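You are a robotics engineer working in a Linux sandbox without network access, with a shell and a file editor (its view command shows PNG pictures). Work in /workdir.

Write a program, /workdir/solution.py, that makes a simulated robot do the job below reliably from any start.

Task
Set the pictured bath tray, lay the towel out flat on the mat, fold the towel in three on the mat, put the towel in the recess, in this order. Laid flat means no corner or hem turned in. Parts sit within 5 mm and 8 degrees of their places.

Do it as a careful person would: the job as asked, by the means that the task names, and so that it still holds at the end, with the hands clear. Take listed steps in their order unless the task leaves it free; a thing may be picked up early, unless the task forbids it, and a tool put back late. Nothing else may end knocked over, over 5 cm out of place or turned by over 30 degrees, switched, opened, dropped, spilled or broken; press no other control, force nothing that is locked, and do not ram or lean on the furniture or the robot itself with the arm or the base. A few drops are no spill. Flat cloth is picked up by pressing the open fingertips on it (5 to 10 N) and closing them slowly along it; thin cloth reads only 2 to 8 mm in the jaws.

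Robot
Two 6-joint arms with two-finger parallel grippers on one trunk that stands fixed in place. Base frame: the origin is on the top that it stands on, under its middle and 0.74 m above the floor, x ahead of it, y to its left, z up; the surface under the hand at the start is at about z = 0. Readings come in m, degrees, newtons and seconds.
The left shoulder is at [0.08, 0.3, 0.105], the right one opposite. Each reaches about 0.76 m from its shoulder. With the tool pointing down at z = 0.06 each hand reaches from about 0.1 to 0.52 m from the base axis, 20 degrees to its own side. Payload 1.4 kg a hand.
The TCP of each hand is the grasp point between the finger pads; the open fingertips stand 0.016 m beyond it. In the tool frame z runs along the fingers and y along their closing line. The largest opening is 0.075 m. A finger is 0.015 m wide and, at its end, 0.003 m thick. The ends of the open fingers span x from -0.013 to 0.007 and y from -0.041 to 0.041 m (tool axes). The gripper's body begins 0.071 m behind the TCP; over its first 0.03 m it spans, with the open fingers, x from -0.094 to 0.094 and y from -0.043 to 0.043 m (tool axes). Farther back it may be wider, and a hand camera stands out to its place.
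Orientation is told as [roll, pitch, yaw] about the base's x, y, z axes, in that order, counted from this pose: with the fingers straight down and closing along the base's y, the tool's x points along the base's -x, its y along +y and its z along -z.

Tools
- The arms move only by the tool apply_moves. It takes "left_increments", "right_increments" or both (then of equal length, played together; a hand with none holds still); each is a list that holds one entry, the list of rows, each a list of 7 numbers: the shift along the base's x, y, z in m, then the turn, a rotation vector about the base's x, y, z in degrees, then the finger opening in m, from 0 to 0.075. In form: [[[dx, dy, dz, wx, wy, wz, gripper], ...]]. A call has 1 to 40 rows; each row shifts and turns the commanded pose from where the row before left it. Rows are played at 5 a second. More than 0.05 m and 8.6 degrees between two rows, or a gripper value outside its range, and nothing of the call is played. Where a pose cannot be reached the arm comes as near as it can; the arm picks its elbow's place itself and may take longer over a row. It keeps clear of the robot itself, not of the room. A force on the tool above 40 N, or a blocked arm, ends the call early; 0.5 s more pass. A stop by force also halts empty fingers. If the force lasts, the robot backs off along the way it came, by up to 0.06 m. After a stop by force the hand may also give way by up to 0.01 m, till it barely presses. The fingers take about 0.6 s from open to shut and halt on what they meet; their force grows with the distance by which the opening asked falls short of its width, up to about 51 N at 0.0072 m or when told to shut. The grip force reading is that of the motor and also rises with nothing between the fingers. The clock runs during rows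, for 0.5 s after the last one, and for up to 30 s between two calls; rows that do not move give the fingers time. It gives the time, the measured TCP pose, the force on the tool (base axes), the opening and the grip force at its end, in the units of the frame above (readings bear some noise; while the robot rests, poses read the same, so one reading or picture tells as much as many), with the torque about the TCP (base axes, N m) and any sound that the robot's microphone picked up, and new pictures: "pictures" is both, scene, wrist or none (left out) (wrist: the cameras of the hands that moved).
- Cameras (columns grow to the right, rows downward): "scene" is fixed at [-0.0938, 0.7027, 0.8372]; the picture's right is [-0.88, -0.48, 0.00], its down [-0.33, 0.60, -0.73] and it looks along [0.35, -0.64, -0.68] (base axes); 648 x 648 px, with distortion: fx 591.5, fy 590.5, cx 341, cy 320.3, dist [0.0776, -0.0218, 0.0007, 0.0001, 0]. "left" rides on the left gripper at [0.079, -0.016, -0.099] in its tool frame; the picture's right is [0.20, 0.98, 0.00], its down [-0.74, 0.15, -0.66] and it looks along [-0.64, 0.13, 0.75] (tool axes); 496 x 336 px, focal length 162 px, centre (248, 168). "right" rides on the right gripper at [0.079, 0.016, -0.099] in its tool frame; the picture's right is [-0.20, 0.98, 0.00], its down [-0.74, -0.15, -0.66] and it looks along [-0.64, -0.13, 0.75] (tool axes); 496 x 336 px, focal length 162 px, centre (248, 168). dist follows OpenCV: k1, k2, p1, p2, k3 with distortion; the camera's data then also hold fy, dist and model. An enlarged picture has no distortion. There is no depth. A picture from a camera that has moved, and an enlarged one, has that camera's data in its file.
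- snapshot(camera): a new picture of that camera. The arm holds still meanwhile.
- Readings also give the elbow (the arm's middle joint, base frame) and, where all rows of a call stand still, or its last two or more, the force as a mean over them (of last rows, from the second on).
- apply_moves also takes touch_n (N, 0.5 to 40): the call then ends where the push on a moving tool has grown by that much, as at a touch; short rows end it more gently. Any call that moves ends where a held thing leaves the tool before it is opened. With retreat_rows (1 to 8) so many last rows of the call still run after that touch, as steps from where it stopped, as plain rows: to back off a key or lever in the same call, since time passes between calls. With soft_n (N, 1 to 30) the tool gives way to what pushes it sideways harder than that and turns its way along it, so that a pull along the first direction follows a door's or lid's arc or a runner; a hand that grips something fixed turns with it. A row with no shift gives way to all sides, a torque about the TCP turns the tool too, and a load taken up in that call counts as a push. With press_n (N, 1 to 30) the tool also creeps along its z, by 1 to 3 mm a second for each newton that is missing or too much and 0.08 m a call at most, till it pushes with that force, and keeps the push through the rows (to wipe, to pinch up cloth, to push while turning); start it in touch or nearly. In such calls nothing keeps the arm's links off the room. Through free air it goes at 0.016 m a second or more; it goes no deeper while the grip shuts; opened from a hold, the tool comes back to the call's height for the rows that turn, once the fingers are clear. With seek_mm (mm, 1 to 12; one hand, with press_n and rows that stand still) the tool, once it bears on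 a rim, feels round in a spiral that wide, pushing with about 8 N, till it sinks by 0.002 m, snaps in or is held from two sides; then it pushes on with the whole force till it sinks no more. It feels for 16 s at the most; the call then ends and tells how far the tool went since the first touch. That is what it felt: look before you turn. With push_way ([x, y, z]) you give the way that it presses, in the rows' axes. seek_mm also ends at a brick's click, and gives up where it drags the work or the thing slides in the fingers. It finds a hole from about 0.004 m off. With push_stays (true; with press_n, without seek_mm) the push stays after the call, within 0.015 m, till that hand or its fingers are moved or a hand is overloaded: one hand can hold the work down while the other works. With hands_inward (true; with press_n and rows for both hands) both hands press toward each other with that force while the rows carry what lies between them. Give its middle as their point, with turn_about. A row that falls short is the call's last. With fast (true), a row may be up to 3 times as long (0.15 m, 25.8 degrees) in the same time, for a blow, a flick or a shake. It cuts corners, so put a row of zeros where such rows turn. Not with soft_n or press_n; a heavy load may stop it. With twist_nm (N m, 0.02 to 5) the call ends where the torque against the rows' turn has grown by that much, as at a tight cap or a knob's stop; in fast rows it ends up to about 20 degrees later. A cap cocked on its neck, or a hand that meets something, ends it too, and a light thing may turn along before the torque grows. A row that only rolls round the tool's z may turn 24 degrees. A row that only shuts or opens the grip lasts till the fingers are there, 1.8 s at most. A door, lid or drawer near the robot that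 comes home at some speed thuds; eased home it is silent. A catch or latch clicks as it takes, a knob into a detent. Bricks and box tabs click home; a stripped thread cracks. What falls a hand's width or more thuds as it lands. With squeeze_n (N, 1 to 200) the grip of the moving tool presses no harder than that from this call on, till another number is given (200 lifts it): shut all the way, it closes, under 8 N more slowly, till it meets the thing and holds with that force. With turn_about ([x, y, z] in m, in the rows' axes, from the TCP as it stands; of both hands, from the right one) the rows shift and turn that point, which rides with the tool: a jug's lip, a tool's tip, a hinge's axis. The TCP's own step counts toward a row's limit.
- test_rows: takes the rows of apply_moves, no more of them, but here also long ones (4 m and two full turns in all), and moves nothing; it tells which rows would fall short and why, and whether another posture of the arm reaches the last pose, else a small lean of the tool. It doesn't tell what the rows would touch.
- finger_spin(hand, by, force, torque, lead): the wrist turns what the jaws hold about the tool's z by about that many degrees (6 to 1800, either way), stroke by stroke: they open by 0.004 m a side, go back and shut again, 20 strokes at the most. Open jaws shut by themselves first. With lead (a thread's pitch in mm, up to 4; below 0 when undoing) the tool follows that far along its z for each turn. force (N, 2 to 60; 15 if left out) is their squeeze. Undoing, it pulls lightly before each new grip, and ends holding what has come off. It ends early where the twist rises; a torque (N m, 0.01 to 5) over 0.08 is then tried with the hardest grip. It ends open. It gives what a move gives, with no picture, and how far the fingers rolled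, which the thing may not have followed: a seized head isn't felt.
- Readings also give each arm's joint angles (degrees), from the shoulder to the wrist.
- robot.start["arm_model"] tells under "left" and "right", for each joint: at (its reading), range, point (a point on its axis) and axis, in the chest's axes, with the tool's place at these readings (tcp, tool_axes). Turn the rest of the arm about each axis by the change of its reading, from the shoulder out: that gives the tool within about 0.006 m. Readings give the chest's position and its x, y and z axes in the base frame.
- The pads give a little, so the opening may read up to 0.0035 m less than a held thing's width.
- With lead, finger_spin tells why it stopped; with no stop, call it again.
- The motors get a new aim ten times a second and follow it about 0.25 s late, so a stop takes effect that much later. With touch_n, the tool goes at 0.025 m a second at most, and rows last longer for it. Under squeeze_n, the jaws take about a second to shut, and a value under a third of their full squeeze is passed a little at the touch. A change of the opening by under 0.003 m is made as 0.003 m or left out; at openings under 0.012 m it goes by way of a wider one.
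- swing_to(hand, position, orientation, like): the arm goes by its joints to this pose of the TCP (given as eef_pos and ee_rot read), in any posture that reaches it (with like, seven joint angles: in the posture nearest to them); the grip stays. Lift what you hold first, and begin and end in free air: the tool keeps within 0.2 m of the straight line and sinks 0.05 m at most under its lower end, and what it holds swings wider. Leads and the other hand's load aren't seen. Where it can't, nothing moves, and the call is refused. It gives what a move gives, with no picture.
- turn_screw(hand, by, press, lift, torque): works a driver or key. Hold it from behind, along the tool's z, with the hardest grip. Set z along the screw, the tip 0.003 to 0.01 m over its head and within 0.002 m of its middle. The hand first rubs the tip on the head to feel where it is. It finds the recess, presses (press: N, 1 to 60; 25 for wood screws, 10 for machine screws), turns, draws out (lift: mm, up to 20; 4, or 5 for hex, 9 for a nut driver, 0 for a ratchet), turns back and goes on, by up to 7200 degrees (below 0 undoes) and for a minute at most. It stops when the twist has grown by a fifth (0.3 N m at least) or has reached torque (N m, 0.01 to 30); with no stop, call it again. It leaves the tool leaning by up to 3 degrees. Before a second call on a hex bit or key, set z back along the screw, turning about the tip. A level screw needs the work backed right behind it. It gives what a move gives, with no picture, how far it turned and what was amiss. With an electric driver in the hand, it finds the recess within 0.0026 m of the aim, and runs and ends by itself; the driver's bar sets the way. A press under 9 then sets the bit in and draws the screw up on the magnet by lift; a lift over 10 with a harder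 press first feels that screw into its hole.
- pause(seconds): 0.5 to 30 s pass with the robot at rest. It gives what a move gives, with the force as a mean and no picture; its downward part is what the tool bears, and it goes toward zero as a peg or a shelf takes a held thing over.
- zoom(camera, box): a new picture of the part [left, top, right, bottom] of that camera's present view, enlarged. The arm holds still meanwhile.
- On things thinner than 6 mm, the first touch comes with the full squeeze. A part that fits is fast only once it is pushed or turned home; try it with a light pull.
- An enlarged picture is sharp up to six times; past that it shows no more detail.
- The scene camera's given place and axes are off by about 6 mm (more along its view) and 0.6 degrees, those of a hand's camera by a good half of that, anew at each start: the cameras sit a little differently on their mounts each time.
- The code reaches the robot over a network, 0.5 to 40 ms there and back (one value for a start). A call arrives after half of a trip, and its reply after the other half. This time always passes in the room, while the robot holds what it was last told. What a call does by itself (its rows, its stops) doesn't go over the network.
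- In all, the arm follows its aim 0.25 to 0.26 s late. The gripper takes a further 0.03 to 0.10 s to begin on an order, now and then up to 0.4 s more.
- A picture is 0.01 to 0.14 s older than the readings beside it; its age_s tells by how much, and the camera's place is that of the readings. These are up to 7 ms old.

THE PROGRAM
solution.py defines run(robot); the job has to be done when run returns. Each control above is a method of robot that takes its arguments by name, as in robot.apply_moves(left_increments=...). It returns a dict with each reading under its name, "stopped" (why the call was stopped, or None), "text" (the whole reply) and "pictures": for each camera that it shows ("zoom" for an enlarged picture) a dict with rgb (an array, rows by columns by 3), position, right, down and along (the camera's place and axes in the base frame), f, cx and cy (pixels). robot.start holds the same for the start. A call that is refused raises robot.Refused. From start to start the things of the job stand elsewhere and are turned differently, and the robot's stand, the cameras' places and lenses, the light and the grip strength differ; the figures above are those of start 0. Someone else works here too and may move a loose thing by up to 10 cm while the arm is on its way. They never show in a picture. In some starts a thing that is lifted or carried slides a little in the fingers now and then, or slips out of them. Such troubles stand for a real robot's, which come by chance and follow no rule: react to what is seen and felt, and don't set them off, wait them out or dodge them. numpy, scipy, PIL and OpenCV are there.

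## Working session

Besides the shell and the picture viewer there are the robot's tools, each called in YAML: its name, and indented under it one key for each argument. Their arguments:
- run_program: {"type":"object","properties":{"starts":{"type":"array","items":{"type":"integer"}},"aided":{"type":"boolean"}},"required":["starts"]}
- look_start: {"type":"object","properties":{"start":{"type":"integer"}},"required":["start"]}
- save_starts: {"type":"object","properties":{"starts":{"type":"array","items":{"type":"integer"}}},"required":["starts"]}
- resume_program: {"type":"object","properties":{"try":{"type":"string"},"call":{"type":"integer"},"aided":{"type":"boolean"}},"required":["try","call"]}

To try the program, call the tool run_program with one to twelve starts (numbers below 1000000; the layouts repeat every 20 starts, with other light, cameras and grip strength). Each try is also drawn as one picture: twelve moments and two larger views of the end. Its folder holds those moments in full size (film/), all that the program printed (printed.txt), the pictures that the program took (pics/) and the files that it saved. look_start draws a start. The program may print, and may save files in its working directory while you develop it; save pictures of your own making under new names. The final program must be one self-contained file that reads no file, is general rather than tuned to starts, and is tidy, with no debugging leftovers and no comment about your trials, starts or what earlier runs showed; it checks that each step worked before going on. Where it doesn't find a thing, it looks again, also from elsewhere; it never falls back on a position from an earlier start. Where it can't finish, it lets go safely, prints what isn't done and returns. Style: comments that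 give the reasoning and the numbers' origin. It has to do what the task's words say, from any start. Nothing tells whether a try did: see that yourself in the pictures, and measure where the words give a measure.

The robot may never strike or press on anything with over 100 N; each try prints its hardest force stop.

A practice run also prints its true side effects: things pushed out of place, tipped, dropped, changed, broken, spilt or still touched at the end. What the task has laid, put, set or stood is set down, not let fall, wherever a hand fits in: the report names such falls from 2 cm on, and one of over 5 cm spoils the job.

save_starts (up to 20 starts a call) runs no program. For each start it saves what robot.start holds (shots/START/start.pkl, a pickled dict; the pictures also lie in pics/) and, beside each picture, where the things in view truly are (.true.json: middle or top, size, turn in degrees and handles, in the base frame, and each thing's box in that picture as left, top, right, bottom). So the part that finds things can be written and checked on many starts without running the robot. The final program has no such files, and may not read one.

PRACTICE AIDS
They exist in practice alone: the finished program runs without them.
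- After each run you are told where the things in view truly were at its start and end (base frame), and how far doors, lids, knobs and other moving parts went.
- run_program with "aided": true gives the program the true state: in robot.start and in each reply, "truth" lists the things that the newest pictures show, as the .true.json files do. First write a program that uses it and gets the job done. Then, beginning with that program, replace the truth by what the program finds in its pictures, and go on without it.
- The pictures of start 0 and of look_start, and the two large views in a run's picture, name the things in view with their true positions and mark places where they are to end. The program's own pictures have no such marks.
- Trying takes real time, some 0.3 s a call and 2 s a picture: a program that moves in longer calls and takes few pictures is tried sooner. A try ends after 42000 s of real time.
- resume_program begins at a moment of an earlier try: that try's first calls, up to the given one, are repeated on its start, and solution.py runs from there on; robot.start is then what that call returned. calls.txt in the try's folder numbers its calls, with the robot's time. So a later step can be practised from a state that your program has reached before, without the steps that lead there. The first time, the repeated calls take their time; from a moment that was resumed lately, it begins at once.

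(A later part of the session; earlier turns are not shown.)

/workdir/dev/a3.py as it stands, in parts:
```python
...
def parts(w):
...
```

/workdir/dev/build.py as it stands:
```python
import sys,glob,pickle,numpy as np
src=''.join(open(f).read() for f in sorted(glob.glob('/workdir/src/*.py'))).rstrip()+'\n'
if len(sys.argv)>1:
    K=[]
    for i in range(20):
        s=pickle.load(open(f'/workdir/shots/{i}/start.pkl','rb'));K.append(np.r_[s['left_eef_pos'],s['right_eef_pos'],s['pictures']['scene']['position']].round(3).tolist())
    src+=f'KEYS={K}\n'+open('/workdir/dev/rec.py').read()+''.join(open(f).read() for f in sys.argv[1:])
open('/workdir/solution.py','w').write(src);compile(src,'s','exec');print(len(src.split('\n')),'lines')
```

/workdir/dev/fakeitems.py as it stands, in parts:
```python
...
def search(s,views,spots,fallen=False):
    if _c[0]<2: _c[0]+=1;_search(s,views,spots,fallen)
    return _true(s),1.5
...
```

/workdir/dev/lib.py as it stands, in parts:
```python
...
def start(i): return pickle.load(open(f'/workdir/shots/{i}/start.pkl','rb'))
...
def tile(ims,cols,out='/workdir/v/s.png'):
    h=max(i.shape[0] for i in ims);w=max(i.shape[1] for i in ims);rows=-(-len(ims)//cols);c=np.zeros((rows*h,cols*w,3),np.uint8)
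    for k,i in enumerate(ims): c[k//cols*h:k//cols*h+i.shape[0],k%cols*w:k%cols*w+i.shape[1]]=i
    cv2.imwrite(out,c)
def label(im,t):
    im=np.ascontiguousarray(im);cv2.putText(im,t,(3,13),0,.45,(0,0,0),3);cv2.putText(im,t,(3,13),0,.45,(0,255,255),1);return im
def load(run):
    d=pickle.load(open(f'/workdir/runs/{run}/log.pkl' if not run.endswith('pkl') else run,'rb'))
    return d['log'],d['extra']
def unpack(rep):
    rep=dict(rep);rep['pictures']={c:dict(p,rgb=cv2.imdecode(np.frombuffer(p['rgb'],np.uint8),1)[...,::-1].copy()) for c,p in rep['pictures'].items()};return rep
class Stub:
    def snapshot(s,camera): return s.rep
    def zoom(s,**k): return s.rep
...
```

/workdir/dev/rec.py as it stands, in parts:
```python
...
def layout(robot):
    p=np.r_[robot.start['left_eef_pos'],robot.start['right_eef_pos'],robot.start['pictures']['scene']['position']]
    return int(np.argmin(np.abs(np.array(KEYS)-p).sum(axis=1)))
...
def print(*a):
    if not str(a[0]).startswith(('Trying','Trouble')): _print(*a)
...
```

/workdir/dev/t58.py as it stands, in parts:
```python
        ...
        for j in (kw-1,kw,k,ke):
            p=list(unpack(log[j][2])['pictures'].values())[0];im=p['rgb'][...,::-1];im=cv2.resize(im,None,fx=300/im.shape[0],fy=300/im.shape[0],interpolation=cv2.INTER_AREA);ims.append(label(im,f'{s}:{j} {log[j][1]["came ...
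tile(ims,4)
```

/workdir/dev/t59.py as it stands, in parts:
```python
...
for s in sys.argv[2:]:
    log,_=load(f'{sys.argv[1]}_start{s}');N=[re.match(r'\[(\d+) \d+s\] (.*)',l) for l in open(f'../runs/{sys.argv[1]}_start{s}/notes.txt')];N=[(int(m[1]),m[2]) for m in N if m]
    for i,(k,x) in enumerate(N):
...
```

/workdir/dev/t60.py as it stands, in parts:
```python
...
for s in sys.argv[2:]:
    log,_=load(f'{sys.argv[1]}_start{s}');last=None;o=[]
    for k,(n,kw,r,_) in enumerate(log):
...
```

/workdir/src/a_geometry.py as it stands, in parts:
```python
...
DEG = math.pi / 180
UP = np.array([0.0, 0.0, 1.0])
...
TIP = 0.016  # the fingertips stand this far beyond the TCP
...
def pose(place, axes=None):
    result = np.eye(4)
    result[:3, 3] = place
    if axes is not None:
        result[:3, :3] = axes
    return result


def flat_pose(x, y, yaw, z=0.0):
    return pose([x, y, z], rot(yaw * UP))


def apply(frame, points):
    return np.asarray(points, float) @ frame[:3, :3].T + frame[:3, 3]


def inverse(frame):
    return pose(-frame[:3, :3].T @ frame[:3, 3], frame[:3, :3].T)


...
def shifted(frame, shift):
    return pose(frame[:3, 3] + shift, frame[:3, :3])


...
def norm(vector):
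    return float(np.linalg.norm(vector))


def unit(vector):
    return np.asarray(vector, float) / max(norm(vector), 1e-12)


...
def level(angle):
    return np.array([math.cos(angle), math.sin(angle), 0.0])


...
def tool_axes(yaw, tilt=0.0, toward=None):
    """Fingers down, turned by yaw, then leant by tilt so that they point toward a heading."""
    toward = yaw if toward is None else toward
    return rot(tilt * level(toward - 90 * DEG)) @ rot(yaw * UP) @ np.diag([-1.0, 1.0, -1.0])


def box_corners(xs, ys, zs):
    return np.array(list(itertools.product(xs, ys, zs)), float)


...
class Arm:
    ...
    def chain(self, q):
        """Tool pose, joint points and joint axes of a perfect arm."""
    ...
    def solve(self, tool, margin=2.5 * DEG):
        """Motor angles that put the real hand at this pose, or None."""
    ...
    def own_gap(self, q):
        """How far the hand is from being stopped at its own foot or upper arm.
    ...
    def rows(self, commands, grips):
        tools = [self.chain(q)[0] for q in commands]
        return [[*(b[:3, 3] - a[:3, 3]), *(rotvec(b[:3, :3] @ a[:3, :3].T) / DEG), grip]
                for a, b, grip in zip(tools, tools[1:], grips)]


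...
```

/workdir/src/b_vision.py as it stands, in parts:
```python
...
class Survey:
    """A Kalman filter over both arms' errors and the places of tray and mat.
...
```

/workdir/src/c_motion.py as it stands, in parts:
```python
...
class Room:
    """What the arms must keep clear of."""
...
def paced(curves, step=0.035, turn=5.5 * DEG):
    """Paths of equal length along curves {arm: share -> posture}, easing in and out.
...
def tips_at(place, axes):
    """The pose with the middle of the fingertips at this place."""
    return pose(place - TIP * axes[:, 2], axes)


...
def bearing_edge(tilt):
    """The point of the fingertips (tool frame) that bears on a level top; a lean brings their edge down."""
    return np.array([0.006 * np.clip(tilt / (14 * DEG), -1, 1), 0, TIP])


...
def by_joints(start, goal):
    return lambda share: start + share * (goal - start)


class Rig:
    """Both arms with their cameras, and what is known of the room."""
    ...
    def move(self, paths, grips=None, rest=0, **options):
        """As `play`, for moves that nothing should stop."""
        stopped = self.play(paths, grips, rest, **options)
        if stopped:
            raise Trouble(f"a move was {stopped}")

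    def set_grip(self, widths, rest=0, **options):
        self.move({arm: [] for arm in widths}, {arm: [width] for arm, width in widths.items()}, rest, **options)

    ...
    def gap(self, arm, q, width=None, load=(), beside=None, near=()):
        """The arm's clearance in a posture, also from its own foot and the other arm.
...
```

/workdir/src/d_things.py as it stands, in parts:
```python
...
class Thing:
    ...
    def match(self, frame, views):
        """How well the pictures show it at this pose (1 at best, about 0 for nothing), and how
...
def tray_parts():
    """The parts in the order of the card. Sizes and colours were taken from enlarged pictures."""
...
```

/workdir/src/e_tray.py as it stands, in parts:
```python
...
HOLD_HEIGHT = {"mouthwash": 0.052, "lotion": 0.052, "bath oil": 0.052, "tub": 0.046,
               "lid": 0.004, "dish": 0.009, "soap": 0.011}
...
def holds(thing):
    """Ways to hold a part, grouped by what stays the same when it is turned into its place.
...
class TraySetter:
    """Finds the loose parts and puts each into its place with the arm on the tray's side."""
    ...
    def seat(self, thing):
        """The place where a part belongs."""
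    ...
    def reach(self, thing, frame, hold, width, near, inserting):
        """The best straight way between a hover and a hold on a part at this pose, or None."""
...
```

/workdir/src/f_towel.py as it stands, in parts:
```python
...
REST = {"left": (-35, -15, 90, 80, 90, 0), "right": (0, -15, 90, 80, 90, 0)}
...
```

View /workdir/v/s.png

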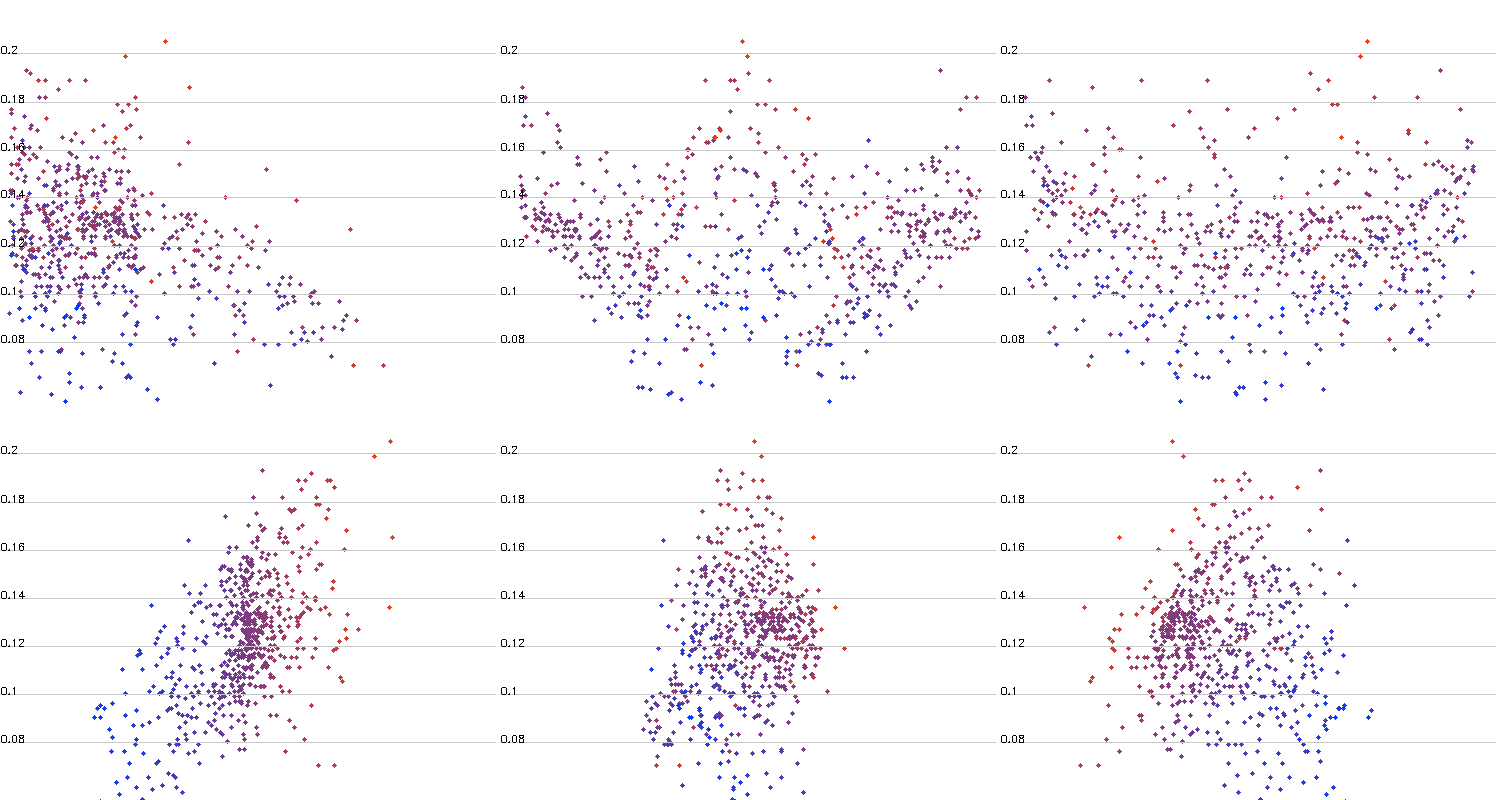

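```bash
cd /workdir/dev; cat > t67.py <<'E'
from lib import *
from scipy.optimize import least_squares
B,F=pickle.load(open('guard.pkl','rb'))
st=Stub();st.start=start(13);rig=Rig(st)
T=np.array([b[0] for b in B]);Q=np.array([b[2] for b in B]);J=np.array([b[4] for b in B]);side=np.array([-1 if b[1]=='left' else 1 for b in B]);W=np.array([b[3] for b in B])
print(rig.right.foot,rig.right.links,rig.right.mount[:3,3],rig.left.mount[:3,3])
rng=np.random.default_rng(int(sys.argv[1]))
def hand(H):  # symmetric pairs unless camera
    P=np.vstack([H[1:],H[1:]*[1,-1,1,1]]);C=np.tile(H[0],(len(T),1,1));C[:,0,1]*=side
    A=np.concatenate([C,np.tile(P,(len(T),1,1))],axis=1)
    return np.einsum('nij,nkj->nki',T[:,:3,:3],A[...,:3])+T[:,None,:3,3],A[...,3]
def gaps(x,soft):
    H=x[:4*K].reshape(K,4);b=x[4*K:]
    P,R=hand(H);G=[]
    G.append(np.hypot(np.hypot(P[...,0],P[...,1]),np.maximum(P[...,2]-b[0],0))-.05-R)      # foot column
    G.append(np.linalg.norm(np.maximum(abs(P)-b[1:4],0),axis=-1)-b[4]-R)   # plate box
    a,c=J[:,1],J[:,2];u=(c-a);t=np.clip(np.einsum('nkj,nj->nk',P-a[:,None],u)/(u*u).sum(1)[:,None],b[5],1)
    G.append(np.linalg.norm(P-a[:,None]-t[...,None]*u[:,None],axis=-1)-b[6]-R)  # upper arm
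    G=np.concatenate(G,axis=1);m=G.min(1,keepdims=True)
    return (m[:,0]-soft*np.log(np.exp(-(G-m)/soft).sum(1))),G.argmin(1)
K=int(sys.argv[2]);best=None
for rep in range(4):
    H=np.array([[.079,.016,-.099,.03],[0,.04,.005,.02],[-.01,.04,-.04,.03],[-.07,.03,-.08,.03],[-.02,.03,-.09,.03],[-.044,0.01,-.13,.04],[-.04,.04,-.04,.03],[-.044,.01,-.2,.04]])[:K]+rng.normal(0,.006,(K,4))
    x0=np.r_[H.ravel(),.08,.03,.1,.02,.01,0,.04];x=x0
    for soft in (.004,.002,.0007):
        r=least_squares(lambda x:np.r_[gaps(x,soft)[0],.03*(x-x0)],x,loss='soft_l1',f_scale=.002,max_nfev=25);x=r.x
    if best is None or r.cost<best[0]: best=(r.cost,x)
x=best[1];g,k=gaps(x,1e-5);print(np.percentile(g,[0,1,5,25,50,75,95,99,100])*1000);print(x[:4*K].reshape(K,4),x[4*K:]);print(np.bincount(k,minlength=3*(2*K-1)).reshape(3,-1))
print([np.median(g[W==w]).round(4) for w in (.003,.034,.06,.074)])
E
time python3 t67.py 0 7
```

```text
[ 0.06  -0.3    0.064] [[ 0.02   0.     0.041]
 [ 0.     0.     0.264]
 [ 0.245  0.     0.06 ]
 [ 0.074 -0.    -0.   ]
 [ 0.     0.     0.   ]
 [ 0.166 -0.    -0.044]] [ 0.079  0.017 -0.1  ] [ 0.078 -0.016 -0.1  ]
[-15.158 -12.481  -7.155  -2.545   0.11    2.46    6.049   8.845  24.073]
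[[ 0.085  0.019 -0.145  0.015]
 [ 0.008  0.039 -0.    -0.006]
 [ 0.026  0.07  -0.02  -0.029]
 [-0.05   0.054 -0.063  0.008]
 [ 0.005  0.065 -0.064 -0.005]
 [-0.046  0.018 -0.283  0.132]
 [-0.023  0.026 -0.048  0.026]] [0.08  0.011 0.085 0.063 0.029 0.017 0.052]
[[  0   4   0   0   0   0   0   3   0   0   0   0   0]
 [  0  19  11   5   6   0  35  22  10  14   3   0  29]
 [176  17  15  18  84  19   7   7   9  24  84  22   9]]
[np.float64(-0.0001), np.float64(0.0003), np.float64(0.0004), np.float64(-0.0001)]
real	0m22.875s
user	0m40.771s
sys	0m2.344s
```

```bash
cd /workdir; cat > dev/e9.py <<'E'
def run(robot):
    lay=layout(robot);rig=Rig(robot);L,R=rig.arms;a=R
    rig.move(paced({a:by_joints(a.q,a.q-np.radians([0,25,0,0,0,0])) for a in rig.arms}))
    rig.move(paced({a:by_joints(a.q,np.radians([0,0,90,70,90,0])) for a in rig.arms}),rest=2)
    th=[t for t in tray_parts() if t.name=='dish'][0];out=[]
    for y in (-.307,-.257):
      for (tilt,width,sg),g in sorted(holds(th).items()):
        if width<.01 or tilt>21: continue
        row=f'{y} {tilt}'
        for turn in (0,180):
          for dz in (0,.03):
            tool=flat_pose(.17,y,(90+turn)*DEG,.017+dz)@g[0]
            qs=list(itertools.takewhile(lambda q:q is not None,[a.solve(shifted(tool,[dx,0,0]),0) for dx in np.arange(.03,-.045,-.003)]))
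            if len(qs)<3: row+=' -';continue
            path=[a.q+s*(qs[0]-a.q) for s in np.linspace(0,1,13)]+qs[1:]
            t=robot.test_rows(right_increments=[np.array(a.rows(path,[.06]*(len(path)-1))).tolist()])['text']
            m=re.search(r'\(row (\d+): ([^;]*); short by ([\d.]+) m',t)
            q=a.solve(tool,0)
            row+=f" | {round((int(m[1])-12)*3-30-1000*float(m[3])) if m else '>%d'%(len(qs)*3-33)} ({'' if q is None else round(a.own_gap(q)*1000)})"
        out.append(row)
    open('out.txt','w').write('\n'.join(out)+'\n')
E
python3 dev/build.py dev/e9.py
```

```text
2820 lines
```

run_program:
  starts: [13]
  aided: true

```text
start 13: the program ran to its end; ended at 11 s after 98 calls; force stops 0; side effects: none; picture: runs/017_start13/film.png
truly, at the start (base frame, m): bath oil bottle middle [0.151, -0.457, 0.044], turned -1.0 degrees; lotion bottle middle [0.215, -0.405, 0.044], turned -113.0 degrees; mouthwash bottle middle [0.476, -0.475, 0.044], turned 136.0 degrees; cotton bud tub middle [0.368, -0.55, 0.038], turned -122.0 degrees; tub lid middle [0.334, -0.425, 0.009], turned -38.0 degrees; soap dish middle [0.237, -0.511, 0.009], turned -62.0 degrees; soap bar middle [0.046, -0.482, 0.011], turned 42.0 degrees; towel middle [0.402, 0.356, 0.022], its own corners [[0.504, 0.371, 0.003], [0.442, 0.258, 0.003], [0.282, 0.285, 0.003], [0.452, 0.429, 0.009]], 26% lying open; mat top [0.31, 0.085, 0.0], turned -90.0 degrees; recess top [0.305, -0.186, 0.006], turned -90.0 degrees; shampoo miniature middle [0.289, -0.614, 0.039], turned -44.0 degrees; comb carton middle [0.234, -0.66, 0.009], turned -84.0 degrees; soap carton middle [0.17, -0.684, 0.01], turned -87.0 degrees; toothbrush carton middle [0.352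, -0.702, 0.01], turned -75.0 degrees; face wipes pack middle [0.18, -0.8, 0.009], turned -90.0 degrees; face wipes pack middle [0.435, -0.632, 0.009], turned 0.0 degrees
truly, at the end (base frame, m): lotion bottle middle [0.215, -0.405, 0.044], turned -113.0 degrees; mouthwash bottle middle [0.476, -0.475, 0.044], turned 136.0 degrees; cotton bud tub middle [0.368, -0.55, 0.038], turned -122.0 degrees; tub lid middle [0.334, -0.425, 0.009], turned -38.0 degrees; soap dish middle [0.237, -0.511, 0.009], turned -62.0 degrees; soap bar middle [0.046, -0.482, 0.011], turned 42.0 degrees; towel middle [0.402, 0.356, 0.022], its own corners [[0.504, 0.371, 0.003], [0.442, 0.258, 0.003], [0.282, 0.285, 0.003], [0.452, 0.429, 0.009]], 26% lying open; mat top [0.31, 0.085, 0.0], turned -90.0 degrees; recess top [0.305, -0.186, 0.006], turned -90.0 degrees; bath tray middle [0.305, -0.235, 0.012], turned -90.0 degrees; bath tray leaflet middle [0.585, -0.2, 0.133], turned -90.0 degrees; face wipes pack middle [0.435, -0.632, 0.009], turned 0.0 degrees; light switch rocker middle [0.685, 0.2, 0.403], turned to 7.0 degrees (shut -7.0, open 7.0); comb carton middle [0.234, -0.66, 0.009], turned -84.0 degrees; toothbrush carton middle [0.352, -0.702, 0.01], turned -75.0 degrees
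truly, parts that move: light switch rocker turns from -7 (shut) to 7 (open) degrees: 7 at the start, 7 to 7 on the way, 7 at the end
```

```bash
cd /workdir; cat runs/017_start13/out.txt
```

```text
-0.307 -56 | 9 (-4) | 3 (0) | 12 (-2) | 13 (6)
-0.307 -49 | 7 (-3) | -1 (5) | 13 (0) | 9 (10)
-0.307 -42 | 0 (-1) | -3 (10) | 8 (3) | 5 (15)
-0.307 -35 | -5 (2) | -4 (8) | 0 (6) | 1 (15)
-0.307 -28 | -7 (1) | -5 (6) | -3 (7) | 0 (12)
-0.307 -21 | -3 (-2) | -3 (5) | -3 (3) | 0 (9)
-0.307 -14 | -3 (-4) | -3 (4) | -12 (-1) | -3 (7)
-0.307 -7 | -12 (-5) | -3 (4) | -12 (-3) | -3 (6)
-0.307 0 | -12 (-4) | -3 (4) | -12 (-4) | -3 (5)
-0.307 7 | -12 (-4) | -3 (5) | -12 (-5) | -3 (4)
-0.307 14 | -12 (-4) | -3 (6) | -12 (-5) | -3 (4)
-0.307 21 | -12 (-3) | -3 (7) | -12 (-4) | -3 (4)
-0.257 -56 | 20 (11) | 26 (4) | -4 (-4) | -8 (-5)
-0.257 -49 | 20 (12) | 29 (8) | -7 (-5) | -8 (-3)
-0.257 -42 | 20 (11) | 36 (13) | -10 (-6) | -10 (-2)
-0.257 -35 | 21 (11) | 30 (19) | -11 (-5) | -11 (-2)
-0.257 -28 | 24 (14) | 24 (22) | -13 (-4) | -11 (-1)
-0.257 -21 | 18 (18) | 18 (25) | -12 (-5) | -3 (-1)
-0.257 -14 | 11 (18) | 11 (24) | -12 (-5) | -3 (1)
-0.257 -7 | 3 (13) | 11 (20) | -12 (-5) | -3 (2)
-0.257 0 | -3 (10) | 11 (17) | -12 (-5) | -3 (4)
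-0.257 7 | -3 (6) | 0 (14) | -12 (-4) | -3 (7)
-0.257 14 | -12 (3) | 0 (11) | -12 (-2) | 0 (10)
-0.257 21 | -12 (-1) | -3 (7) | >-15 () | >-15 ()
```

```bash
cd /workdir/dev; cat > t63.py <<'E'
from lib import *
st=Stub();st.start=start(13);rig=Rig(st);rig.survey=Survey(rig.arms,[.305,-.235,0],[.31,.085,0]);rig.room=Room(rig.survey)
s=TraySetter(rig);arm=rig.right;rig.left.q=np.radians(REST['left']);own=arm.own_gap;arm.own_gap=lambda q:1
for n in ('mouthwash','lotion','bath oil','tub','lid'):
    th=s.parts[n];th.frame=s.seat(th).frame;s.placed.append(n);rig.room.things[n]=th
for n in('dish','soap'):
  th=s.parts[n];p=s.seat(th);print(n,th.half,th.height)
  for tilt in (-70,-63,-56,-49,-42,-35,-28,-14,0):
   for spin in (0,90):
    width=2*th.half[0 if spin else 1]
    if width>.065: continue
    axes=tool_axes(spin*DEG,tilt*DEG);hold=pose([0,0,HOLD_HEIGHT[n]]-axes@bearing_edge(tilt*DEG),axes);out=[]
    for turn in (0,180):
        fr=p.frame@flat_pose(0,0,turn*DEG);tool=fr@hold;q=arm.solve(tool,4*DEG)
        if q is None: continue
        r=s.reach(th,fr,hold,width,("table","tray",p.support),True)
        out.append(f'{turn}: q{(q/DEG).round()} own {own(q):.3f} gap {rig.gap(arm,q,width+.009,[apply(inverse(hold),th.skin)],near=("table","tray",n,p.support)):.3f} {r and (round(r.cost,1),(r.hover-r.tool)[:3,3].round(2))}')
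    if out: print(tilt,spin,*out)
  th.frame=p.frame;s.placed.append(n);rig.room.things[n]=th
E
python3 t63.py
```

```text
dish [0.036 0.025] 0.018
-70 0 0: q[ 58.  37. 134.  76. 120. -12.] own -0.006 gap -0.040 None 180: q[-60.  39. 131.  78.  62.  11.] own -0.004 gap -0.040 None
-63 0 0: q[ 57.  29. 136.  73. 119. -16.] own -0.005 gap -0.028 None 180: q[-59.  31. 133.  75.  63.  15.] own -0.003 gap -0.014 None
-56 0 0: q[ 56.  21. 139.  71. 117. -20.] own -0.004 gap -0.023 None 180: q[-58.  23. 136.  73.  64.  19.] own -0.002 gap 0.001 None
-49 0 0: q[ 55.  13. 141.  70. 116. -25.] own -0.003 gap -0.009 None 180: q[-57.  15. 138.  71.  66.  23.] own 0.000 gap 0.015 None
-42 0 0: q[ 52.   4. 143.  69. 114. -30.] own -0.001 gap 0.005 (1.9, array([0.  , 0.  , 0.06])) 180: q[-55.   7. 140.  70.  67.  27.] own 0.003 gap 0.018 None
-35 0 0: q[ 49.  -4. 144.  68. 112. -35.] own 0.002 gap 0.017 (0.8, array([0.  , 0.  , 0.06])) 180: q[-52.  -1. 142.  69.  69.  32.] own 0.006 gap 0.017 (0.8, array([0.  , 0.  , 0.06]))
-28 0 0: q[ 45. -12. 146.  67. 109. -41.] own 0.001 gap 0.014 (1.0, array([0.  , 0.  , 0.06])) 180: q[-49.  -9. 143.  68.  72.  38.] own 0.007 gap 0.014 (1.0, array([0.  , 0.  , 0.06]))
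-14 0 0: q[ 34. -27. 147.  67. 102. -55.] own -0.004 gap 0.007 (1.8, array([0.  , 0.  , 0.06])) 180: q[-39. -24. 146.  67.  79.  51.] own -0.001 gap 0.007 (1.7, array([0.  , 0.  , 0.06]))
0 0 0: q[ 19. -35. 148.  68.  90. -71.] own -0.004 gap 0.008 (1.7, array([0.  , 0.  , 0.06])) 180: q[-25. -34. 147.  67.  90.  65.] own -0.004 gap 0.008 (1.6, array([0.  , 0.  , 0.06]))
soap [0.028 0.018] 0.021
-70 0 0: q[ 58.  34. 134.  78. 120. -12.] own -0.005 gap -0.030 None 180: q[-60.  36. 131.  81.  62.  11.] own -0.003 gap -0.026 None
-63 0 0: q[ 57.  26. 136.  77. 119. -16.] own -0.004 gap -0.023 None 180: q[-59.  28. 133.  78.  63.  15.] own -0.001 gap -0.000 None
-56 0 0: q[ 56.  18. 138.  75. 117. -20.] own -0.003 gap -0.009 None 180: q[-58.  20. 135.  77.  64.  19.] own 0.001 gap 0.015 None
-49 0 0: q[ 55.  10. 140.  74. 116. -25.] own -0.000 gap 0.005 None 180: q[-57.  12. 137.  75.  66.  23.] own 0.004 gap 0.027 None
-42 0 0: q[ 52.   2. 141.  73. 114. -30.] own 0.003 gap 0.019 None 180: q[-55.   4. 138.  74.  67.  27.] own 0.008 gap 0.025 None
-42 90 180: q[ -2.  19. 121.  82.  91.  -1.] own 0.005 gap -0.024 None
-35 0 0: q[ 49.  -6. 142.  72. 112. -35.] own 0.005 gap 0.023 None 180: q[-52.  -3. 140.  72.  69.  32.] own 0.012 gap 0.023 None
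-35 90 180: q[ -2.  12. 124.  79.  91.  -1.] own 0.005 gap -0.006 None
-28 0 0: q[ 45. -14. 143.  71. 109. -41.] own 0.002 gap 0.020 None 180: q[-49. -11. 141.  71.  72.  38.] own 0.008 gap 0.020 None
-28 90 180: q[ -2.   5. 127.  76.  91.  -2.] own -0.004 gap -0.006 None
-14 0 0: q[ 34. -28. 145.  71. 102. -55.] own -0.002 gap 0.017 (0.7, array([0.  , 0.  , 0.06])) 180: q[-39. -25. 143.  70.  79.  51.] own 0.001 gap 0.017 (0.7, array([0.  , 0.  , 0.06]))
-14 90 180: q[ -2. -11. 134.  70.  91.  -2.] own -0.023 gap 0.004 (2.0, array([0.  , 0.  , 0.06]))
0 0 0: q[ 19. -36. 145.  71.  90. -71.] own -0.002 gap 0.017 (0.7, array([0.  , 0.  , 0.06])) 180: q[-25. -34. 144.  70.  90.  65.] own -0.001 gap 0.017 (0.6, array([0.  , 0.  , 0.06]))
0 90 180: q[ -3. -25. 140.  65.  90.  -3.] own -0.032 gap 0.013 (0.2, array([0.  , 0.  , 0.06]))
```

```bash
cd /workdir; sed -i "s/^    th=\[t for t in tray_parts/    rig.set_grip({a:.055},rest=2)\n    th=[t for t in tray_parts/; s/\[.06\]\*/[.055]*/; s/for y in (-.307,-.257)/for y in (-.307,)/" dev/e9.py; python3 dev/build.py dev/e9.py
```

```text
2821 lines
```

run_program:
  starts: [13]
  aided: true

```text
start 13: the program ran to its end; ended at 10 s after 51 calls; force stops 0; side effects: none; picture: runs/018_start13/film.png
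truly, at the start (base frame, m): bath oil bottle middle [0.151, -0.457, 0.044], turned -1.0 degrees; lotion bottle middle [0.215, -0.405, 0.044], turned -113.0 degrees; mouthwash bottle middle [0.476, -0.475, 0.044], turned 136.0 degrees; cotton bud tub middle [0.368, -0.55, 0.038], turned -122.0 degrees; tub lid middle [0.334, -0.425, 0.009], turned -38.0 degrees; soap dish middle [0.237, -0.511, 0.009], turned -62.0 degrees; soap bar middle [0.046, -0.482, 0.011], turned 42.0 degrees; towel middle [0.402, 0.356, 0.022], its own corners [[0.504, 0.371, 0.003], [0.442, 0.258, 0.003], [0.282, 0.285, 0.003], [0.452, 0.429, 0.009]], 26% lying open; mat top [0.31, 0.085, 0.0], turned -90.0 degrees; recess top [0.305, -0.186, 0.006], turned -90.0 degrees; shampoo miniature middle [0.289, -0.614, 0.039], turned -44.0 degrees; comb carton middle [0.234, -0.66, 0.009], turned -84.0 degrees; soap carton middle [0.17, -0.684, 0.01], turned -87.0 degrees; toothbrush carton middle [0.352, -0.702, 0.01], turned -75.0 degrees; face wipes pack middle [0.18, -0.8, 0.009], turned -90.0 degrees; face wipes pack middle [0.435, -0.632, 0.009], turned 0.0 degrees
truly, at the end (base frame, m): lotion bottle middle [0.215, -0.405, 0.044], turned -113.0 degrees; mouthwash bottle middle [0.476, -0.475, 0.044], turned 136.0 degrees; cotton bud tub middle [0.368, -0.55, 0.038], turned -122.0 degrees; tub lid middle [0.334, -0.425, 0.009], turned -38.0 degrees; soap dish middle [0.237, -0.511, 0.009], turned -62.0 degrees; soap bar middle [0.046, -0.482, 0.011], turned 42.0 degrees; towel middle [0.402, 0.356, 0.022], its own corners [[0.504, 0.371, 0.003], [0.442, 0.258, 0.003], [0.282, 0.285, 0.003], [0.452, 0.429, 0.009]], 26% lying open; mat top [0.31, 0.085, 0.0], turned -90.0 degrees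; recess top [0.305, -0.186, 0.006], turned -90.0 degrees; bath tray middle [0.305, -0.235, 0.012], turned -90.0 degrees; bath tray leaflet middle [0.585, -0.2, 0.133], turned -90.0 degrees; face wipes pack middle [0.435, -0.632, 0.009], turned 0.0 degrees; light switch rocker middle [0.685, 0.2, 0.403], turned to 7.0 degrees (shut -7.0, open 7.0); comb carton middle [0.234, -0.66, 0.009], turned -84.0 degrees; toothbrush carton middle [0.352, -0.702, 0.01], turned -75.0 degrees
truly, parts that move: light switch rocker turns from -7 (shut) to 7 (open) degrees: 7 at the start, 7 to 7 on the way, 7 at the end
```

```bash
cd /workdir; cat runs/018_start13/out.txt
```

```text
-0.307 -56 | 18 (-4) | 13 (0) | 21 (-2) | 22 (6)
-0.307 -49 | 16 (-3) | 10 (5) | 22 (0) | 19 (10)
-0.307 -42 | 10 (-1) | 8 (10) | 17 (3) | 15 (15)
-0.307 -35 | 6 (2) | 6 (8) | 10 (6) | 12 (15)
-0.307 -28 | 3 (1) | 6 (6) | 11 (7) | 11 (12)
-0.307 -21 | 3 (-2) | 11 (5) | 3 (3) | 11 (9)
-0.307 -14 | 0 (-4) | 11 (4) | 0 (-1) | 11 (7)
-0.307 -7 | -3 (-5) | 11 (4) | -3 (-3) | 11 (6)
-0.307 0 | -3 (-4) | 11 (4) | -3 (-4) | 3 (5)
-0.307 7 | -3 (-4) | 11 (5) | -3 (-5) | 11 (4)
-0.307 14 | -3 (-4) | 11 (6) | -3 (-5) | 3 (4)
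-0.307 21 | -3 (-3) | 11 (7) | -3 (-4) | 3 (4)
```

```bash
cd /workdir; cat > dev/e9.py <<'E'
def run(robot):
    lay=layout(robot);rig=Rig(robot);L,R=rig.arms;rng=np.random.default_rng(lay+50);out=[]
    rig.move(paced({a:by_joints(a.q,a.q-np.radians([0,25,0,0,0,0])) for a in rig.arms}))
    rig.move(paced({a:by_joints(a.q,np.radians([0,0,90,70,90,0])) for a in rig.arms}),rest=2)
    for w in (.056,.034,.004):
      rig.set_grip({L:w,R:w},rest=4);n=len(out)
      while len(out)<n+150:
        a=rig.arms[len(out)%2];b=rng.uniform(-75,75)*DEG*rng.uniform(0,1)**.5;z=rng.choice([rng.uniform(0,.04),rng.uniform(0,.15)])
        ax=tool_axes(b+rng.uniform(-115,115)*DEG,rng.uniform(-50,30)*DEG*rng.uniform(0,1)**.5)
        qs=[a.solve(tips_at(a.foot*[1,1,0]+r*level(b)+z*UP,ax),0) for r in np.arange(.26,.03,-.001)]
        if qs[0] is None: continue
        g=[a.own_gap(q) if q is not None else -1 for q in qs[::4]];k=4*next((i for i,x in enumerate(g) if x<0),len(g)-1)
        qs=qs[max(0,k-24):k+57:3];qs=list(itertools.takewhile(lambda q:q is not None,qs))
        if len(qs)<12: continue
        path=[a.q+s*(qs[0]-a.q) for s in np.linspace(0,1,13)]+qs[1:]
        try: r=robot.test_rows(**{a.name+'_increments':[np.array(a.rows(path,[w]*(len(path)-1))).tolist()]})
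        except robot.Refused as e: r={'text':'REFUSED '+str(e)}
        out.append((a.name,a.width,path,r['text']))
    pickle.dump(out,open('tr.pkl','wb'));print(len(out))
E
python3 dev/build.py dev/e9.py
```

```text
2818 lines
```

run_program:
  starts: [13,0]
  aided: true

```text
start 13: the program ran to its end; ended at 68 s after 455 calls; force stops 0; side effects: none; picture: runs/019_start13/film.png
truly, at the start (base frame, m): bath oil bottle middle [0.151, -0.457, 0.044], turned -1.0 degrees; lotion bottle middle [0.215, -0.405, 0.044], turned -113.0 degrees; mouthwash bottle middle [0.476, -0.475, 0.044], turned 136.0 degrees; cotton bud tub middle [0.368, -0.55, 0.038], turned -122.0 degrees; tub lid middle [0.334, -0.425, 0.009], turned -38.0 degrees; soap dish middle [0.237, -0.511, 0.009], turned -62.0 degrees; soap bar middle [0.046, -0.482, 0.011], turned 42.0 degrees; towel middle [0.402, 0.356, 0.022], its own corners [[0.504, 0.371, 0.003], [0.442, 0.258, 0.003], [0.282, 0.285, 0.003], [0.452, 0.429, 0.009]], 26% lying open; mat top [0.31, 0.085, 0.0], turned -90.0 degrees; recess top [0.305, -0.186, 0.006], turned -90.0 degrees; shampoo miniature middle [0.289, -0.614, 0.039], turned -44.0 degrees; comb carton middle [0.234, -0.66, 0.009], turned -84.0 degrees; soap carton middle [0.17, -0.684, 0.01], turned -87.0 degrees; toothbrush carton middle [0.352, -0.702, 0.01], turned -75.0 degrees; face wipes pack middle [0.18, -0.8, 0.009], turned -90.0 degrees; face wipes pack middle [0.435, -0.632, 0.009], turned 0.0 degrees
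truly, at the end (base frame, m): lotion bottle middle [0.215, -0.405, 0.044], turned -113.0 degrees; mouthwash bottle middle [0.476, -0.475, 0.044], turned 136.0 degrees; cotton bud tub middle [0.368, -0.55, 0.038], turned -122.0 degrees; tub lid middle [0.334, -0.425, 0.009], turned -38.0 degrees; soap dish middle [0.237, -0.511, 0.009], turned -62.0 degrees; soap bar middle [0.046, -0.482, 0.011], turned 42.0 degrees; towel middle [0.402, 0.356, 0.022], its own corners [[0.504, 0.371, 0.003], [0.442, 0.258, 0.003], [0.282, 0.285, 0.003], [0.452, 0.429, 0.009]], 26% lying open; mat top [0.31, 0.085, 0.0], turned -90.0 degrees; recess top [0.305, -0.186, 0.006], turned -90.0 degrees; bath tray middle [0.305, -0.235, 0.012], turned -90.0 degrees; bath tray leaflet middle [0.585, -0.2, 0.133], turned -90.0 degrees; face wipes pack middle [0.435, -0.632, 0.009], turned 0.0 degrees; light switch rocker middle [0.685, 0.2, 0.403], turned to 7.0 degrees (shut -7.0, open 7.0); comb carton middle [0.234, -0.66, 0.009], turned -84.0 degrees; toothbrush carton middle [0.352, -0.702, 0.01], turned -75.0 degrees
truly, parts that move: light switch rocker turns from -7 (shut) to 7 (open) degrees: 7 at the start, 7 to 7 on the way, 7 at the end
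450

start 0: the program ran to its end; ended at 53 s after 455 calls; force stops 0; side effects: none; picture: runs/019_start0/film.png
truly, at the start (base frame, m): bath oil bottle middle [0.486, -0.422, 0.044], turned 71.0 degrees; lotion bottle middle [0.479, -0.539, 0.044], turned 110.0 degrees; mouthwash bottle middle [0.41, -0.431, 0.044], turned 14.0 degrees; cotton bud tub middle [0.387, -0.51, 0.038], turned 107.0 degrees; tub lid middle [0.23, -0.553, 0.009], turned -86.0 degrees; soap dish middle [0.301, -0.441, 0.009], turned -3.0 degrees; soap bar middle [0.212, -0.411, 0.011], turned -128.0 degrees; towel middle [0.372, 0.429, 0.024], its own corners [[0.447, 0.475, 0.004], [0.431, 0.344, 0.003], [0.263, 0.344, 0.003], [0.409, 0.511, 0.007]], 26% lying open; mat top [0.36, 0.085, 0.0], turned -90.0 degrees; recess top [0.355, -0.186, 0.006], turned -90.0 degrees; shampoo miniature middle [0.339, -0.614, 0.039], turned -44.0 degrees; soap carton middle [0.22, -0.684, 0.01], turned -87.0 degrees; comb carton middle [0.284, -0.66, 0.009], turned -84.0 degrees; face wipes pack middle [0.23, -0.8, 0.009], turned -90.0 degrees; toothbrush carton middle [0.402, -0.702, 0.01], turned -75.0 degrees; toothbrush carton middle [0.358, -0.785, 0.01], turned -80.0 degrees
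truly, at the end (base frame, m): bath oil bottle middle [0.486, -0.422, 0.044], turned 71.0 degrees; lotion bottle middle [0.479, -0.539, 0.044], turned 110.0 degrees; mouthwash bottle middle [0.41, -0.431, 0.044], turned 14.0 degrees; cotton bud tub middle [0.387, -0.51, 0.038], turned 107.0 degrees; tub lid middle [0.23, -0.553, 0.009], turned -86.0 degrees; soap dish middle [0.301, -0.441, 0.009], turned -3.0 degrees; soap bar middle [0.212, -0.411, 0.011], turned -128.0 degrees; towel middle [0.372, 0.429, 0.024], its own corners [[0.447, 0.475, 0.004], [0.431, 0.344, 0.003], [0.263, 0.344, 0.003], [0.409, 0.511, 0.007]], 26% lying open; mat top [0.36, 0.085, 0.0], turned -90.0 degrees; recess top [0.355, -0.186, 0.006], turned -90.0 degrees; bath tray middle [0.355, -0.235, 0.012], turned -90.0 degrees; bath tray leaflet middle [0.635, -0.2, 0.133], turned -90.0 degrees; shampoo miniature middle [0.339, -0.614, 0.039], turned -44.0 degrees; face wipes pack middle [0.485, -0.632, 0.009], turned 0.0 degrees; comb carton middle [0.284, -0.66, 0.009], turned -84.0 degrees; toothbrush carton middle [0.402, -0.702, 0.01], turned -75.0 degrees
450
```

```bash
cd /workdir/dev; cat > t65.py <<'E'
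from lib import *
import re
B=[];F=[]
for run in (16,19):
  for s in (13,0):
    st=Stub();st.start=start(s);rig=Rig(st)
    for n,w,path,t in pickle.load(open(f'../runs/0{run}_start{s}/tr.pkl','rb')):
        a=getattr(rig,n);m=re.search(r'\(row (\d+): ([^;]*); short by ([\d.]+) m',t);w=w if run==19 else .075
        if 'REFUSED' in t or (m and ('meet' not in m[2] or int(m[1])<=12)): continue
        k=int(m[1]) if m else len(path)-1;T,J,_=a.chain(path[k]);T=T.copy();T[:3,3]-=a.foot*[1,1,0]
        if m: T[:3,3]-=unit((a.chain(path[k])[0]-a.chain(path[k-1])[0])[:3,3])*float(m[3])
        B.append((T,n,path[k],w,J-a.foot*[1,1,0],bool(m),a.own_gap(path[k])+(float(m[3]) if m else 0)))
pickle.dump(B,open('guard.pkl','wb'));print(len(B),sum(b[5] for b in B))
E
python3 t65.py; cat > t67.py <<'E'
from lib import *
from scipy.optimize import least_squares
B=pickle.load(open('guard.pkl','rb'))
T=np.array([b[0] for b in B]);Q=np.array([b[2] for b in B]);J=np.array([b[4] for b in B]);side=np.array([-1 if b[1]=='left' else 1 for b in B]);W=np.array([b[3] for b in B]);hit=np.array([b[5] for b in B])
rng=np.random.default_rng(int(sys.argv[1]));N=len(T)
F0=np.array([[0,.003,.008,.005],[0,.01,-.025,.01],[-.04,.015,-.05,.01],[0,.015,-.055,.01]]);H0=np.array([[-.07,.02,-.08,.02],[-.02,.02,-.085,.02],[-.044,0.01,-.14,.035]]);C0=np.array([.079,.016,-.105,.02])
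def gaps(x,soft):
    F=x[:16].reshape(4,4);H=x[16:28].reshape(3,4);C=x[28:32];b=x[32:]
    Fw=np.tile(F,(N,1,1));Fw[...,1]+=W[:,None]/2;A=np.concatenate([Fw,np.tile(H,(N,1,1))],axis=1);Cc=np.tile(C,(N,1,1));Cc[:,0,1]*=side
    A=np.concatenate([A,A*[1,-1,1,1],Cc],axis=1);P=A[...,:3]@T[:,:3,:3].transpose(0,2,1)+T[:,None,:3,3];R=A[...,3];G=[]
    G.append(np.hypot(np.hypot(P[...,0],P[...,1]),np.maximum(P[...,2]-b[0],0))-b[7]-R)
    G.append(np.linalg.norm(np.maximum(abs(P)-b[1:4],0),axis=-1)-b[4]-R)
    a,c=J[:,1],J[:,2];u=(c-a);t=np.clip(np.einsum('nkj,nj->nk',P-a[:,None],u)/(u*u).sum(1)[:,None],b[5],1)
    G.append(np.linalg.norm(P-a[:,None]-t[...,None]*u[:,None],axis=-1)-b[6]-R)
    G.append(np.linalg.norm(P-(a*[b[8]/.02,b[8]/.02,0]+[0,0,b[9]])[:,None],axis=-1)-b[10]-R)
    G=np.concatenate(G,axis=1);m=G.min(1,keepdims=True);g=m[:,0]-soft*np.log(np.exp(-(G-m)/soft).sum(1))
    return np.where(hit,g,np.minimum(g,0)),G.argmin(1)
x0=np.r_[F0.ravel(),H0.ravel(),C0,.05,.03,.09,.02,.025,0.1,.04,.06,.02,.105,.055];best=None
for rep in range(2):
    x=x0+rng.normal(0,.005,len(x0))
    for soft in (.003,.0015,.0006):
        r=least_squares(lambda x:np.r_[gaps(x,soft)[0],.15*(x-x0)],x,loss='soft_l1',f_scale=.002,max_nfev=20);x=r.x
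    if best is None or r.cost<best[0]: best=(r.cost,x)
x=best[1];g,k=gaps(x,1e-5);P=[0,1,5,25,50,75,95,99,100];print(np.percentile(g[hit],P)*1000);print(x[:32].reshape(-1,4),x[32:]);c=np.bincount(k[hit],minlength=60).reshape(4,-1);print(np.column_stack([c[:,:7]+c[:,7:14],c[:,14]]))
print('old',np.percentile([b[6] for b in B if b[5]],P)*1000)
E
export OMP_NUM_THREADS=1; (python3 t67.py 0 > o0 & python3 t67.py 1 > o1; wait); cat o0 o1
```

```text
1593 1531
[-22.898 -11.077  -7.546  -2.619   0.014   2.858   6.63    9.358  23.918]
[[-0.005 -0.004 -0.002  0.009]
 [-0.001  0.01  -0.035  0.004]
 [-0.041 -0.002 -0.058  0.026]
 [-0.001  0.019 -0.066  0.004]
 [-0.072  0.024 -0.081  0.017]
 [-0.006  0.029 -0.078  0.009]
 [-0.026  0.059 -0.254  0.075]
 [ 0.085  0.019 -0.145  0.013]] [0.049 0.    0.075 0.05  0.041 0.144 0.053 0.047 0.035 0.105 0.035]
[[  6   1   0   0   0   0   0   0]
 [101  66  87   3   8   1   0   0]
 [  0   2   0   6   0   8  59 495]
 [ 73  71 128 293   5 115   0   3]]
old [-38.764 -28.647 -21.984 -13.594  -5.912   1.54   15.197  18.625  23.066]
[-1.779  0.39   0.39   0.488  0.495  0.495  0.495  0.916  3.863]
[[ 0.044  0.024  0.02   0.007]
 [-0.01   0.035 -0.003  0.007]
 [-0.051  0.015 -0.052  0.007]
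 [ 0.001  0.012 -0.057  0.005]
 [-0.07   0.02  -0.081  0.006]
 [-0.02   0.02  -0.085  0.006]
 [-0.043  0.01  -0.142  0.006]
 [ 0.09   0.022 -0.103  0.007]] [ 0.05   0.106  0.137  0.133 -0.008  0.1    0.02  -0.005  0.029  0.139  0.024]
[[   2    0    0    0    0    0    0    0]
 [1249   35    0    0    0    0    0  237]
 [   1    0    0    0    0    0    0    0]
 [   0    1    0    0    0    0    0    6]]
old [-38.764 -28.647 -21.984 -13.594  -5.912   1.54   15.197  18.625  23.066]
```

```bash
cd /workdir/dev; cat > t68.py <<'E'
from lib import *
from scipy.optimize import least_squares
B=pickle.load(open('guard.pkl','rb'))
T=np.array([b[0] for b in B]);J=np.array([b[4] for b in B]);side=np.array([-1 if b[1]=='left' else 1 for b in B]);W=np.array([b[3] for b in B]);hit=np.array([b[5] for b in B]);N=len(T)
F=np.array([(x,y,z) for z,x0,y in ((TIP,-.008,.003),(-.023,-.046,.0125),(-.062,-.085,.022)) for x in np.linspace(x0,.007,3)]);Fw=np.tile(F,(N,1,1));Fw[...,1]+=W[:,None]/2
Bd=np.tile(box_corners((-.09,-.045,-.003),(-.043,0,.043),(-.064,-.095)),(N,1,1))
def w(A): return A@T[:,:3,:3].transpose(0,2,1)+T[:,None,:3,3]
PF=w(np.concatenate([Fw,Fw*[1,-1,1]],axis=1));PB=w(Bd)
def gaps(b,soft):
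    C=np.tile(np.array([b[10:13],[-.044,0,-.125]]),(N,1,1));C[:,0,1]*=side;P=np.concatenate([PF,PB,w(C)],axis=1);R=np.r_[[0]*18,[b[13]]*18,b[14],b[15]];G=[]
    G.append(np.linalg.norm(np.maximum(abs(P)-[0,b[0],b[1]],0),axis=-1)-b[2]-R)
    a,c=J[:,1],J[:,2];u=(c-a);t=np.clip(np.einsum('nkj,nj->nk',P-a[:,None],u)/(u*u).sum(1)[:,None],.2,1)
    G.append(np.linalg.norm(P-a[:,None]-t[...,None]*u[:,None],axis=-1)-b[3]-R)
    G.append(np.linalg.norm(P-(a*[b[4]/.02,b[4]/.02,0]+[0,0,b[5]])[:,None],axis=-1)-b[6]-R)
    G=np.concatenate(G,axis=1);m=G.min(1,keepdims=True);g=m[:,0]-soft*np.log(np.exp(-(G-m)/soft).sum(1))
    return np.where(hit,g,np.minimum(g,0)),G.argmin(1)
x0=np.r_[.075,.04,.045,.045,.03,.105,.04,0,0,0,.085,.019,-.13,0,.015,.04];x=x0
for soft in (.002,.0006):
    r=least_squares(lambda x:np.r_[gaps(x,soft)[0],.15*(x-x0)],x,loss='soft_l1',f_scale=.003,max_nfev=25);x=r.x
g,k=gaps(x,1e-5);P=[0,1,5,25,50,75,95,99,100];print(np.percentile(g[hit],P)*1000);print(x);c=np.bincount(k[hit],minlength=114).reshape(3,-1);print(np.column_stack([c[:,:18].sum(1),c[:,18:36].sum(1),c[:,36:]]))
z=T[:,2,3];print(np.percentile(g[hit&(z<.06)],P)*1000)
E
python3 t68.py
```

```text
[-22.722 -13.053  -8.625  -3.024   0.193   3.127   8.039  12.05   27.899]
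[ 0.08   0.048  0.035  0.053  0.029  0.101  0.039  0.    -0.     0.     0.084  0.019 -0.153 -0.002  0.016  0.055]
[[255  22   0   1]
 [  7   4 492   0]
 [577 141   3  29]]
[-22.722 -13.048  -8.52   -2.967   0.24    3.214   8.323  12.349  27.899]
```

```bash
cd /workdir/dev; cat > t69.py <<'E'
from lib import *
import re
ims=[]
for s in sys.argv[2:]:
    log,_=load(f'{sys.argv[1]}_start{s}');N=[re.match(r'\[(\d+) \d+s\] (.*)',l) for l in open(f'../runs/{sys.argv[1]}_start{s}/notes.txt')];N=[(int(m[1]),m[2]) for m in N if m]
    for i,(k,x) in enumerate(N):
        if not x.startswith('PEEK lifted'): continue
        kb,xb=[(kk,y) for kk,y in N[:i] if y.startswith('TOWEL')][-1];a=[(kk,y) for kk,y in N[i:] if y.startswith('TOWEL ')]
        if not a: continue
        ke,xe=a[0];sn=[j for j in range(k+2,ke) if log[j][0]=='snapshot'][:2]
        print(s,k,*[re.sub(r'\s+',' ',y[y.index('size'):]) for y in (xb,xe)],*[y for kk,y in N[i:] if kk<ke and y.startswith('down')],sep='\n   ')
        for j in (kb,k,*sn,ke):
            p=list(unpack(log[j][2])['pictures'].values())[0];im=p['rgb'][...,::-1];im=cv2.resize(im,None,fx=250/im.shape[0],fy=250/im.shape[0],interpolation=cv2.INTER_AREA);ims.append(label(im,f'{s}:{j} {log[j][1]["camera"]}'))
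tile(ims,5)
E
python3 t69.py 013 11 12 14 16 18
```

```text
11
   488
   size [0.123 0.303] fill 0.925 blunt 0.0045 short 0.112 at [0.345 0.077] -10 | open 0.41 top 0.039 (352,220,9) (351,-70,39) (333,-68,37) (398,213,26)
   size [0.293 0.126] fill 0.895 blunt 0.0039 short 0.103 at [ 0.361 -0.194] 4 | open 0.39 top 0.04 (496,-176,22) (218,-234,15) (224,-226,29) (504,-221,31)
   down l: tip[ 477. -193.   21.] F[0.0, 0.5, 1.2] w0.0084 r: tip[ 237. -192.   18.] F[-0.1, -1.4, 2.6] w0.0035
12
   581
   size [0.122 0.297] fill 0.934 blunt 0.0058 short 0.106 at [0.344 0.074] 6 | open 0.41 top 0.027 (396,-57,23) (361,-75,10) (309,216,9) (366,215,27)
   size [0.297 0.121] fill 0.939 blunt 0.0033 short 0.108 at [ 0.368 -0.19 ] 1 | open 0.4 top 0.036 (236,-231,27) (220,-190,22) (502,-165,17) (511,-208,27)
   down l: tip[ 481. -190.   23.] F[0.7, -3.2, 3.7] w0.0058 r: tip[ 242. -190.   19.] F[0.0, 0.1, 3.6] w0.0054
14
   381
   size [0.116 0.3 ] fill 0.877 blunt 0.0043 short 0.097 at [0.397 0.065] 4 | open 0.38 top 0.053 (407,200,42) (465,-76,3) (409,-72,53) (384,210,39)
   size [0.288 0.145] fill 0.688 blunt 0.0053 short 0.065 at [ 0.352 -0.202] 0 | open 0.34 top 0.055 (494,-254,20) (301,-256,27) (221,-226,52) (486,-192,38)
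   down l: tip[ 470. -189.   22.] F[-3.3, 3.2, -0.1] w0.0076 r: tip[ 231. -196.   21.] F[1.8, -2.5, 4.0] w0.0081
16
   578
   size [0.123 0.299] fill 0.885 blunt 0.0034 short 0.092 at [0.388 0.077] -4 | open 0.38 top 0.048 (387,198,13) (429,-78,3) (403,-69,45) (429,211,23)
   size [0.293 0.112] fill 0.904 blunt 0.0068 short 0.103 at [ 0.357 -0.192] 6 | open 0.36 top 0.047 (481,-170,18) (214,-250,46) (226,-230,32) (492,-206,32)
   down l: tip[ 477. -175.   22.] F[-3.1, 2.7, -1.0] w0.005 r: tip[ 246. -189.   21.] F[1.1, -3.0, 8.1] w0.0081
18
   637
   size [0.126 0.3 ] fill 0.924 blunt 0.002 short 0.112 at [0.353 0.077] -2 | open 0.43 top 0.036 (366,-72,25) (386,211,25) (352,211,23) (386,-74,34)
   size [0.3 0.127] fill 0.899 blunt 0.0027 short 0.113 at [ 0.37 -0.189] 2 | open 0.41 top 0.04 (219,-209,29) (503,-219,28) (502,-179,26) (221,-217,25)
   down l: tip[ 477. -185.   23.] F[-0.3, 0.5, 1.4] w0.0063 r: tip[ 244. -185.   18.] F[0.0, -1.3, 1.6] w0.0044
```

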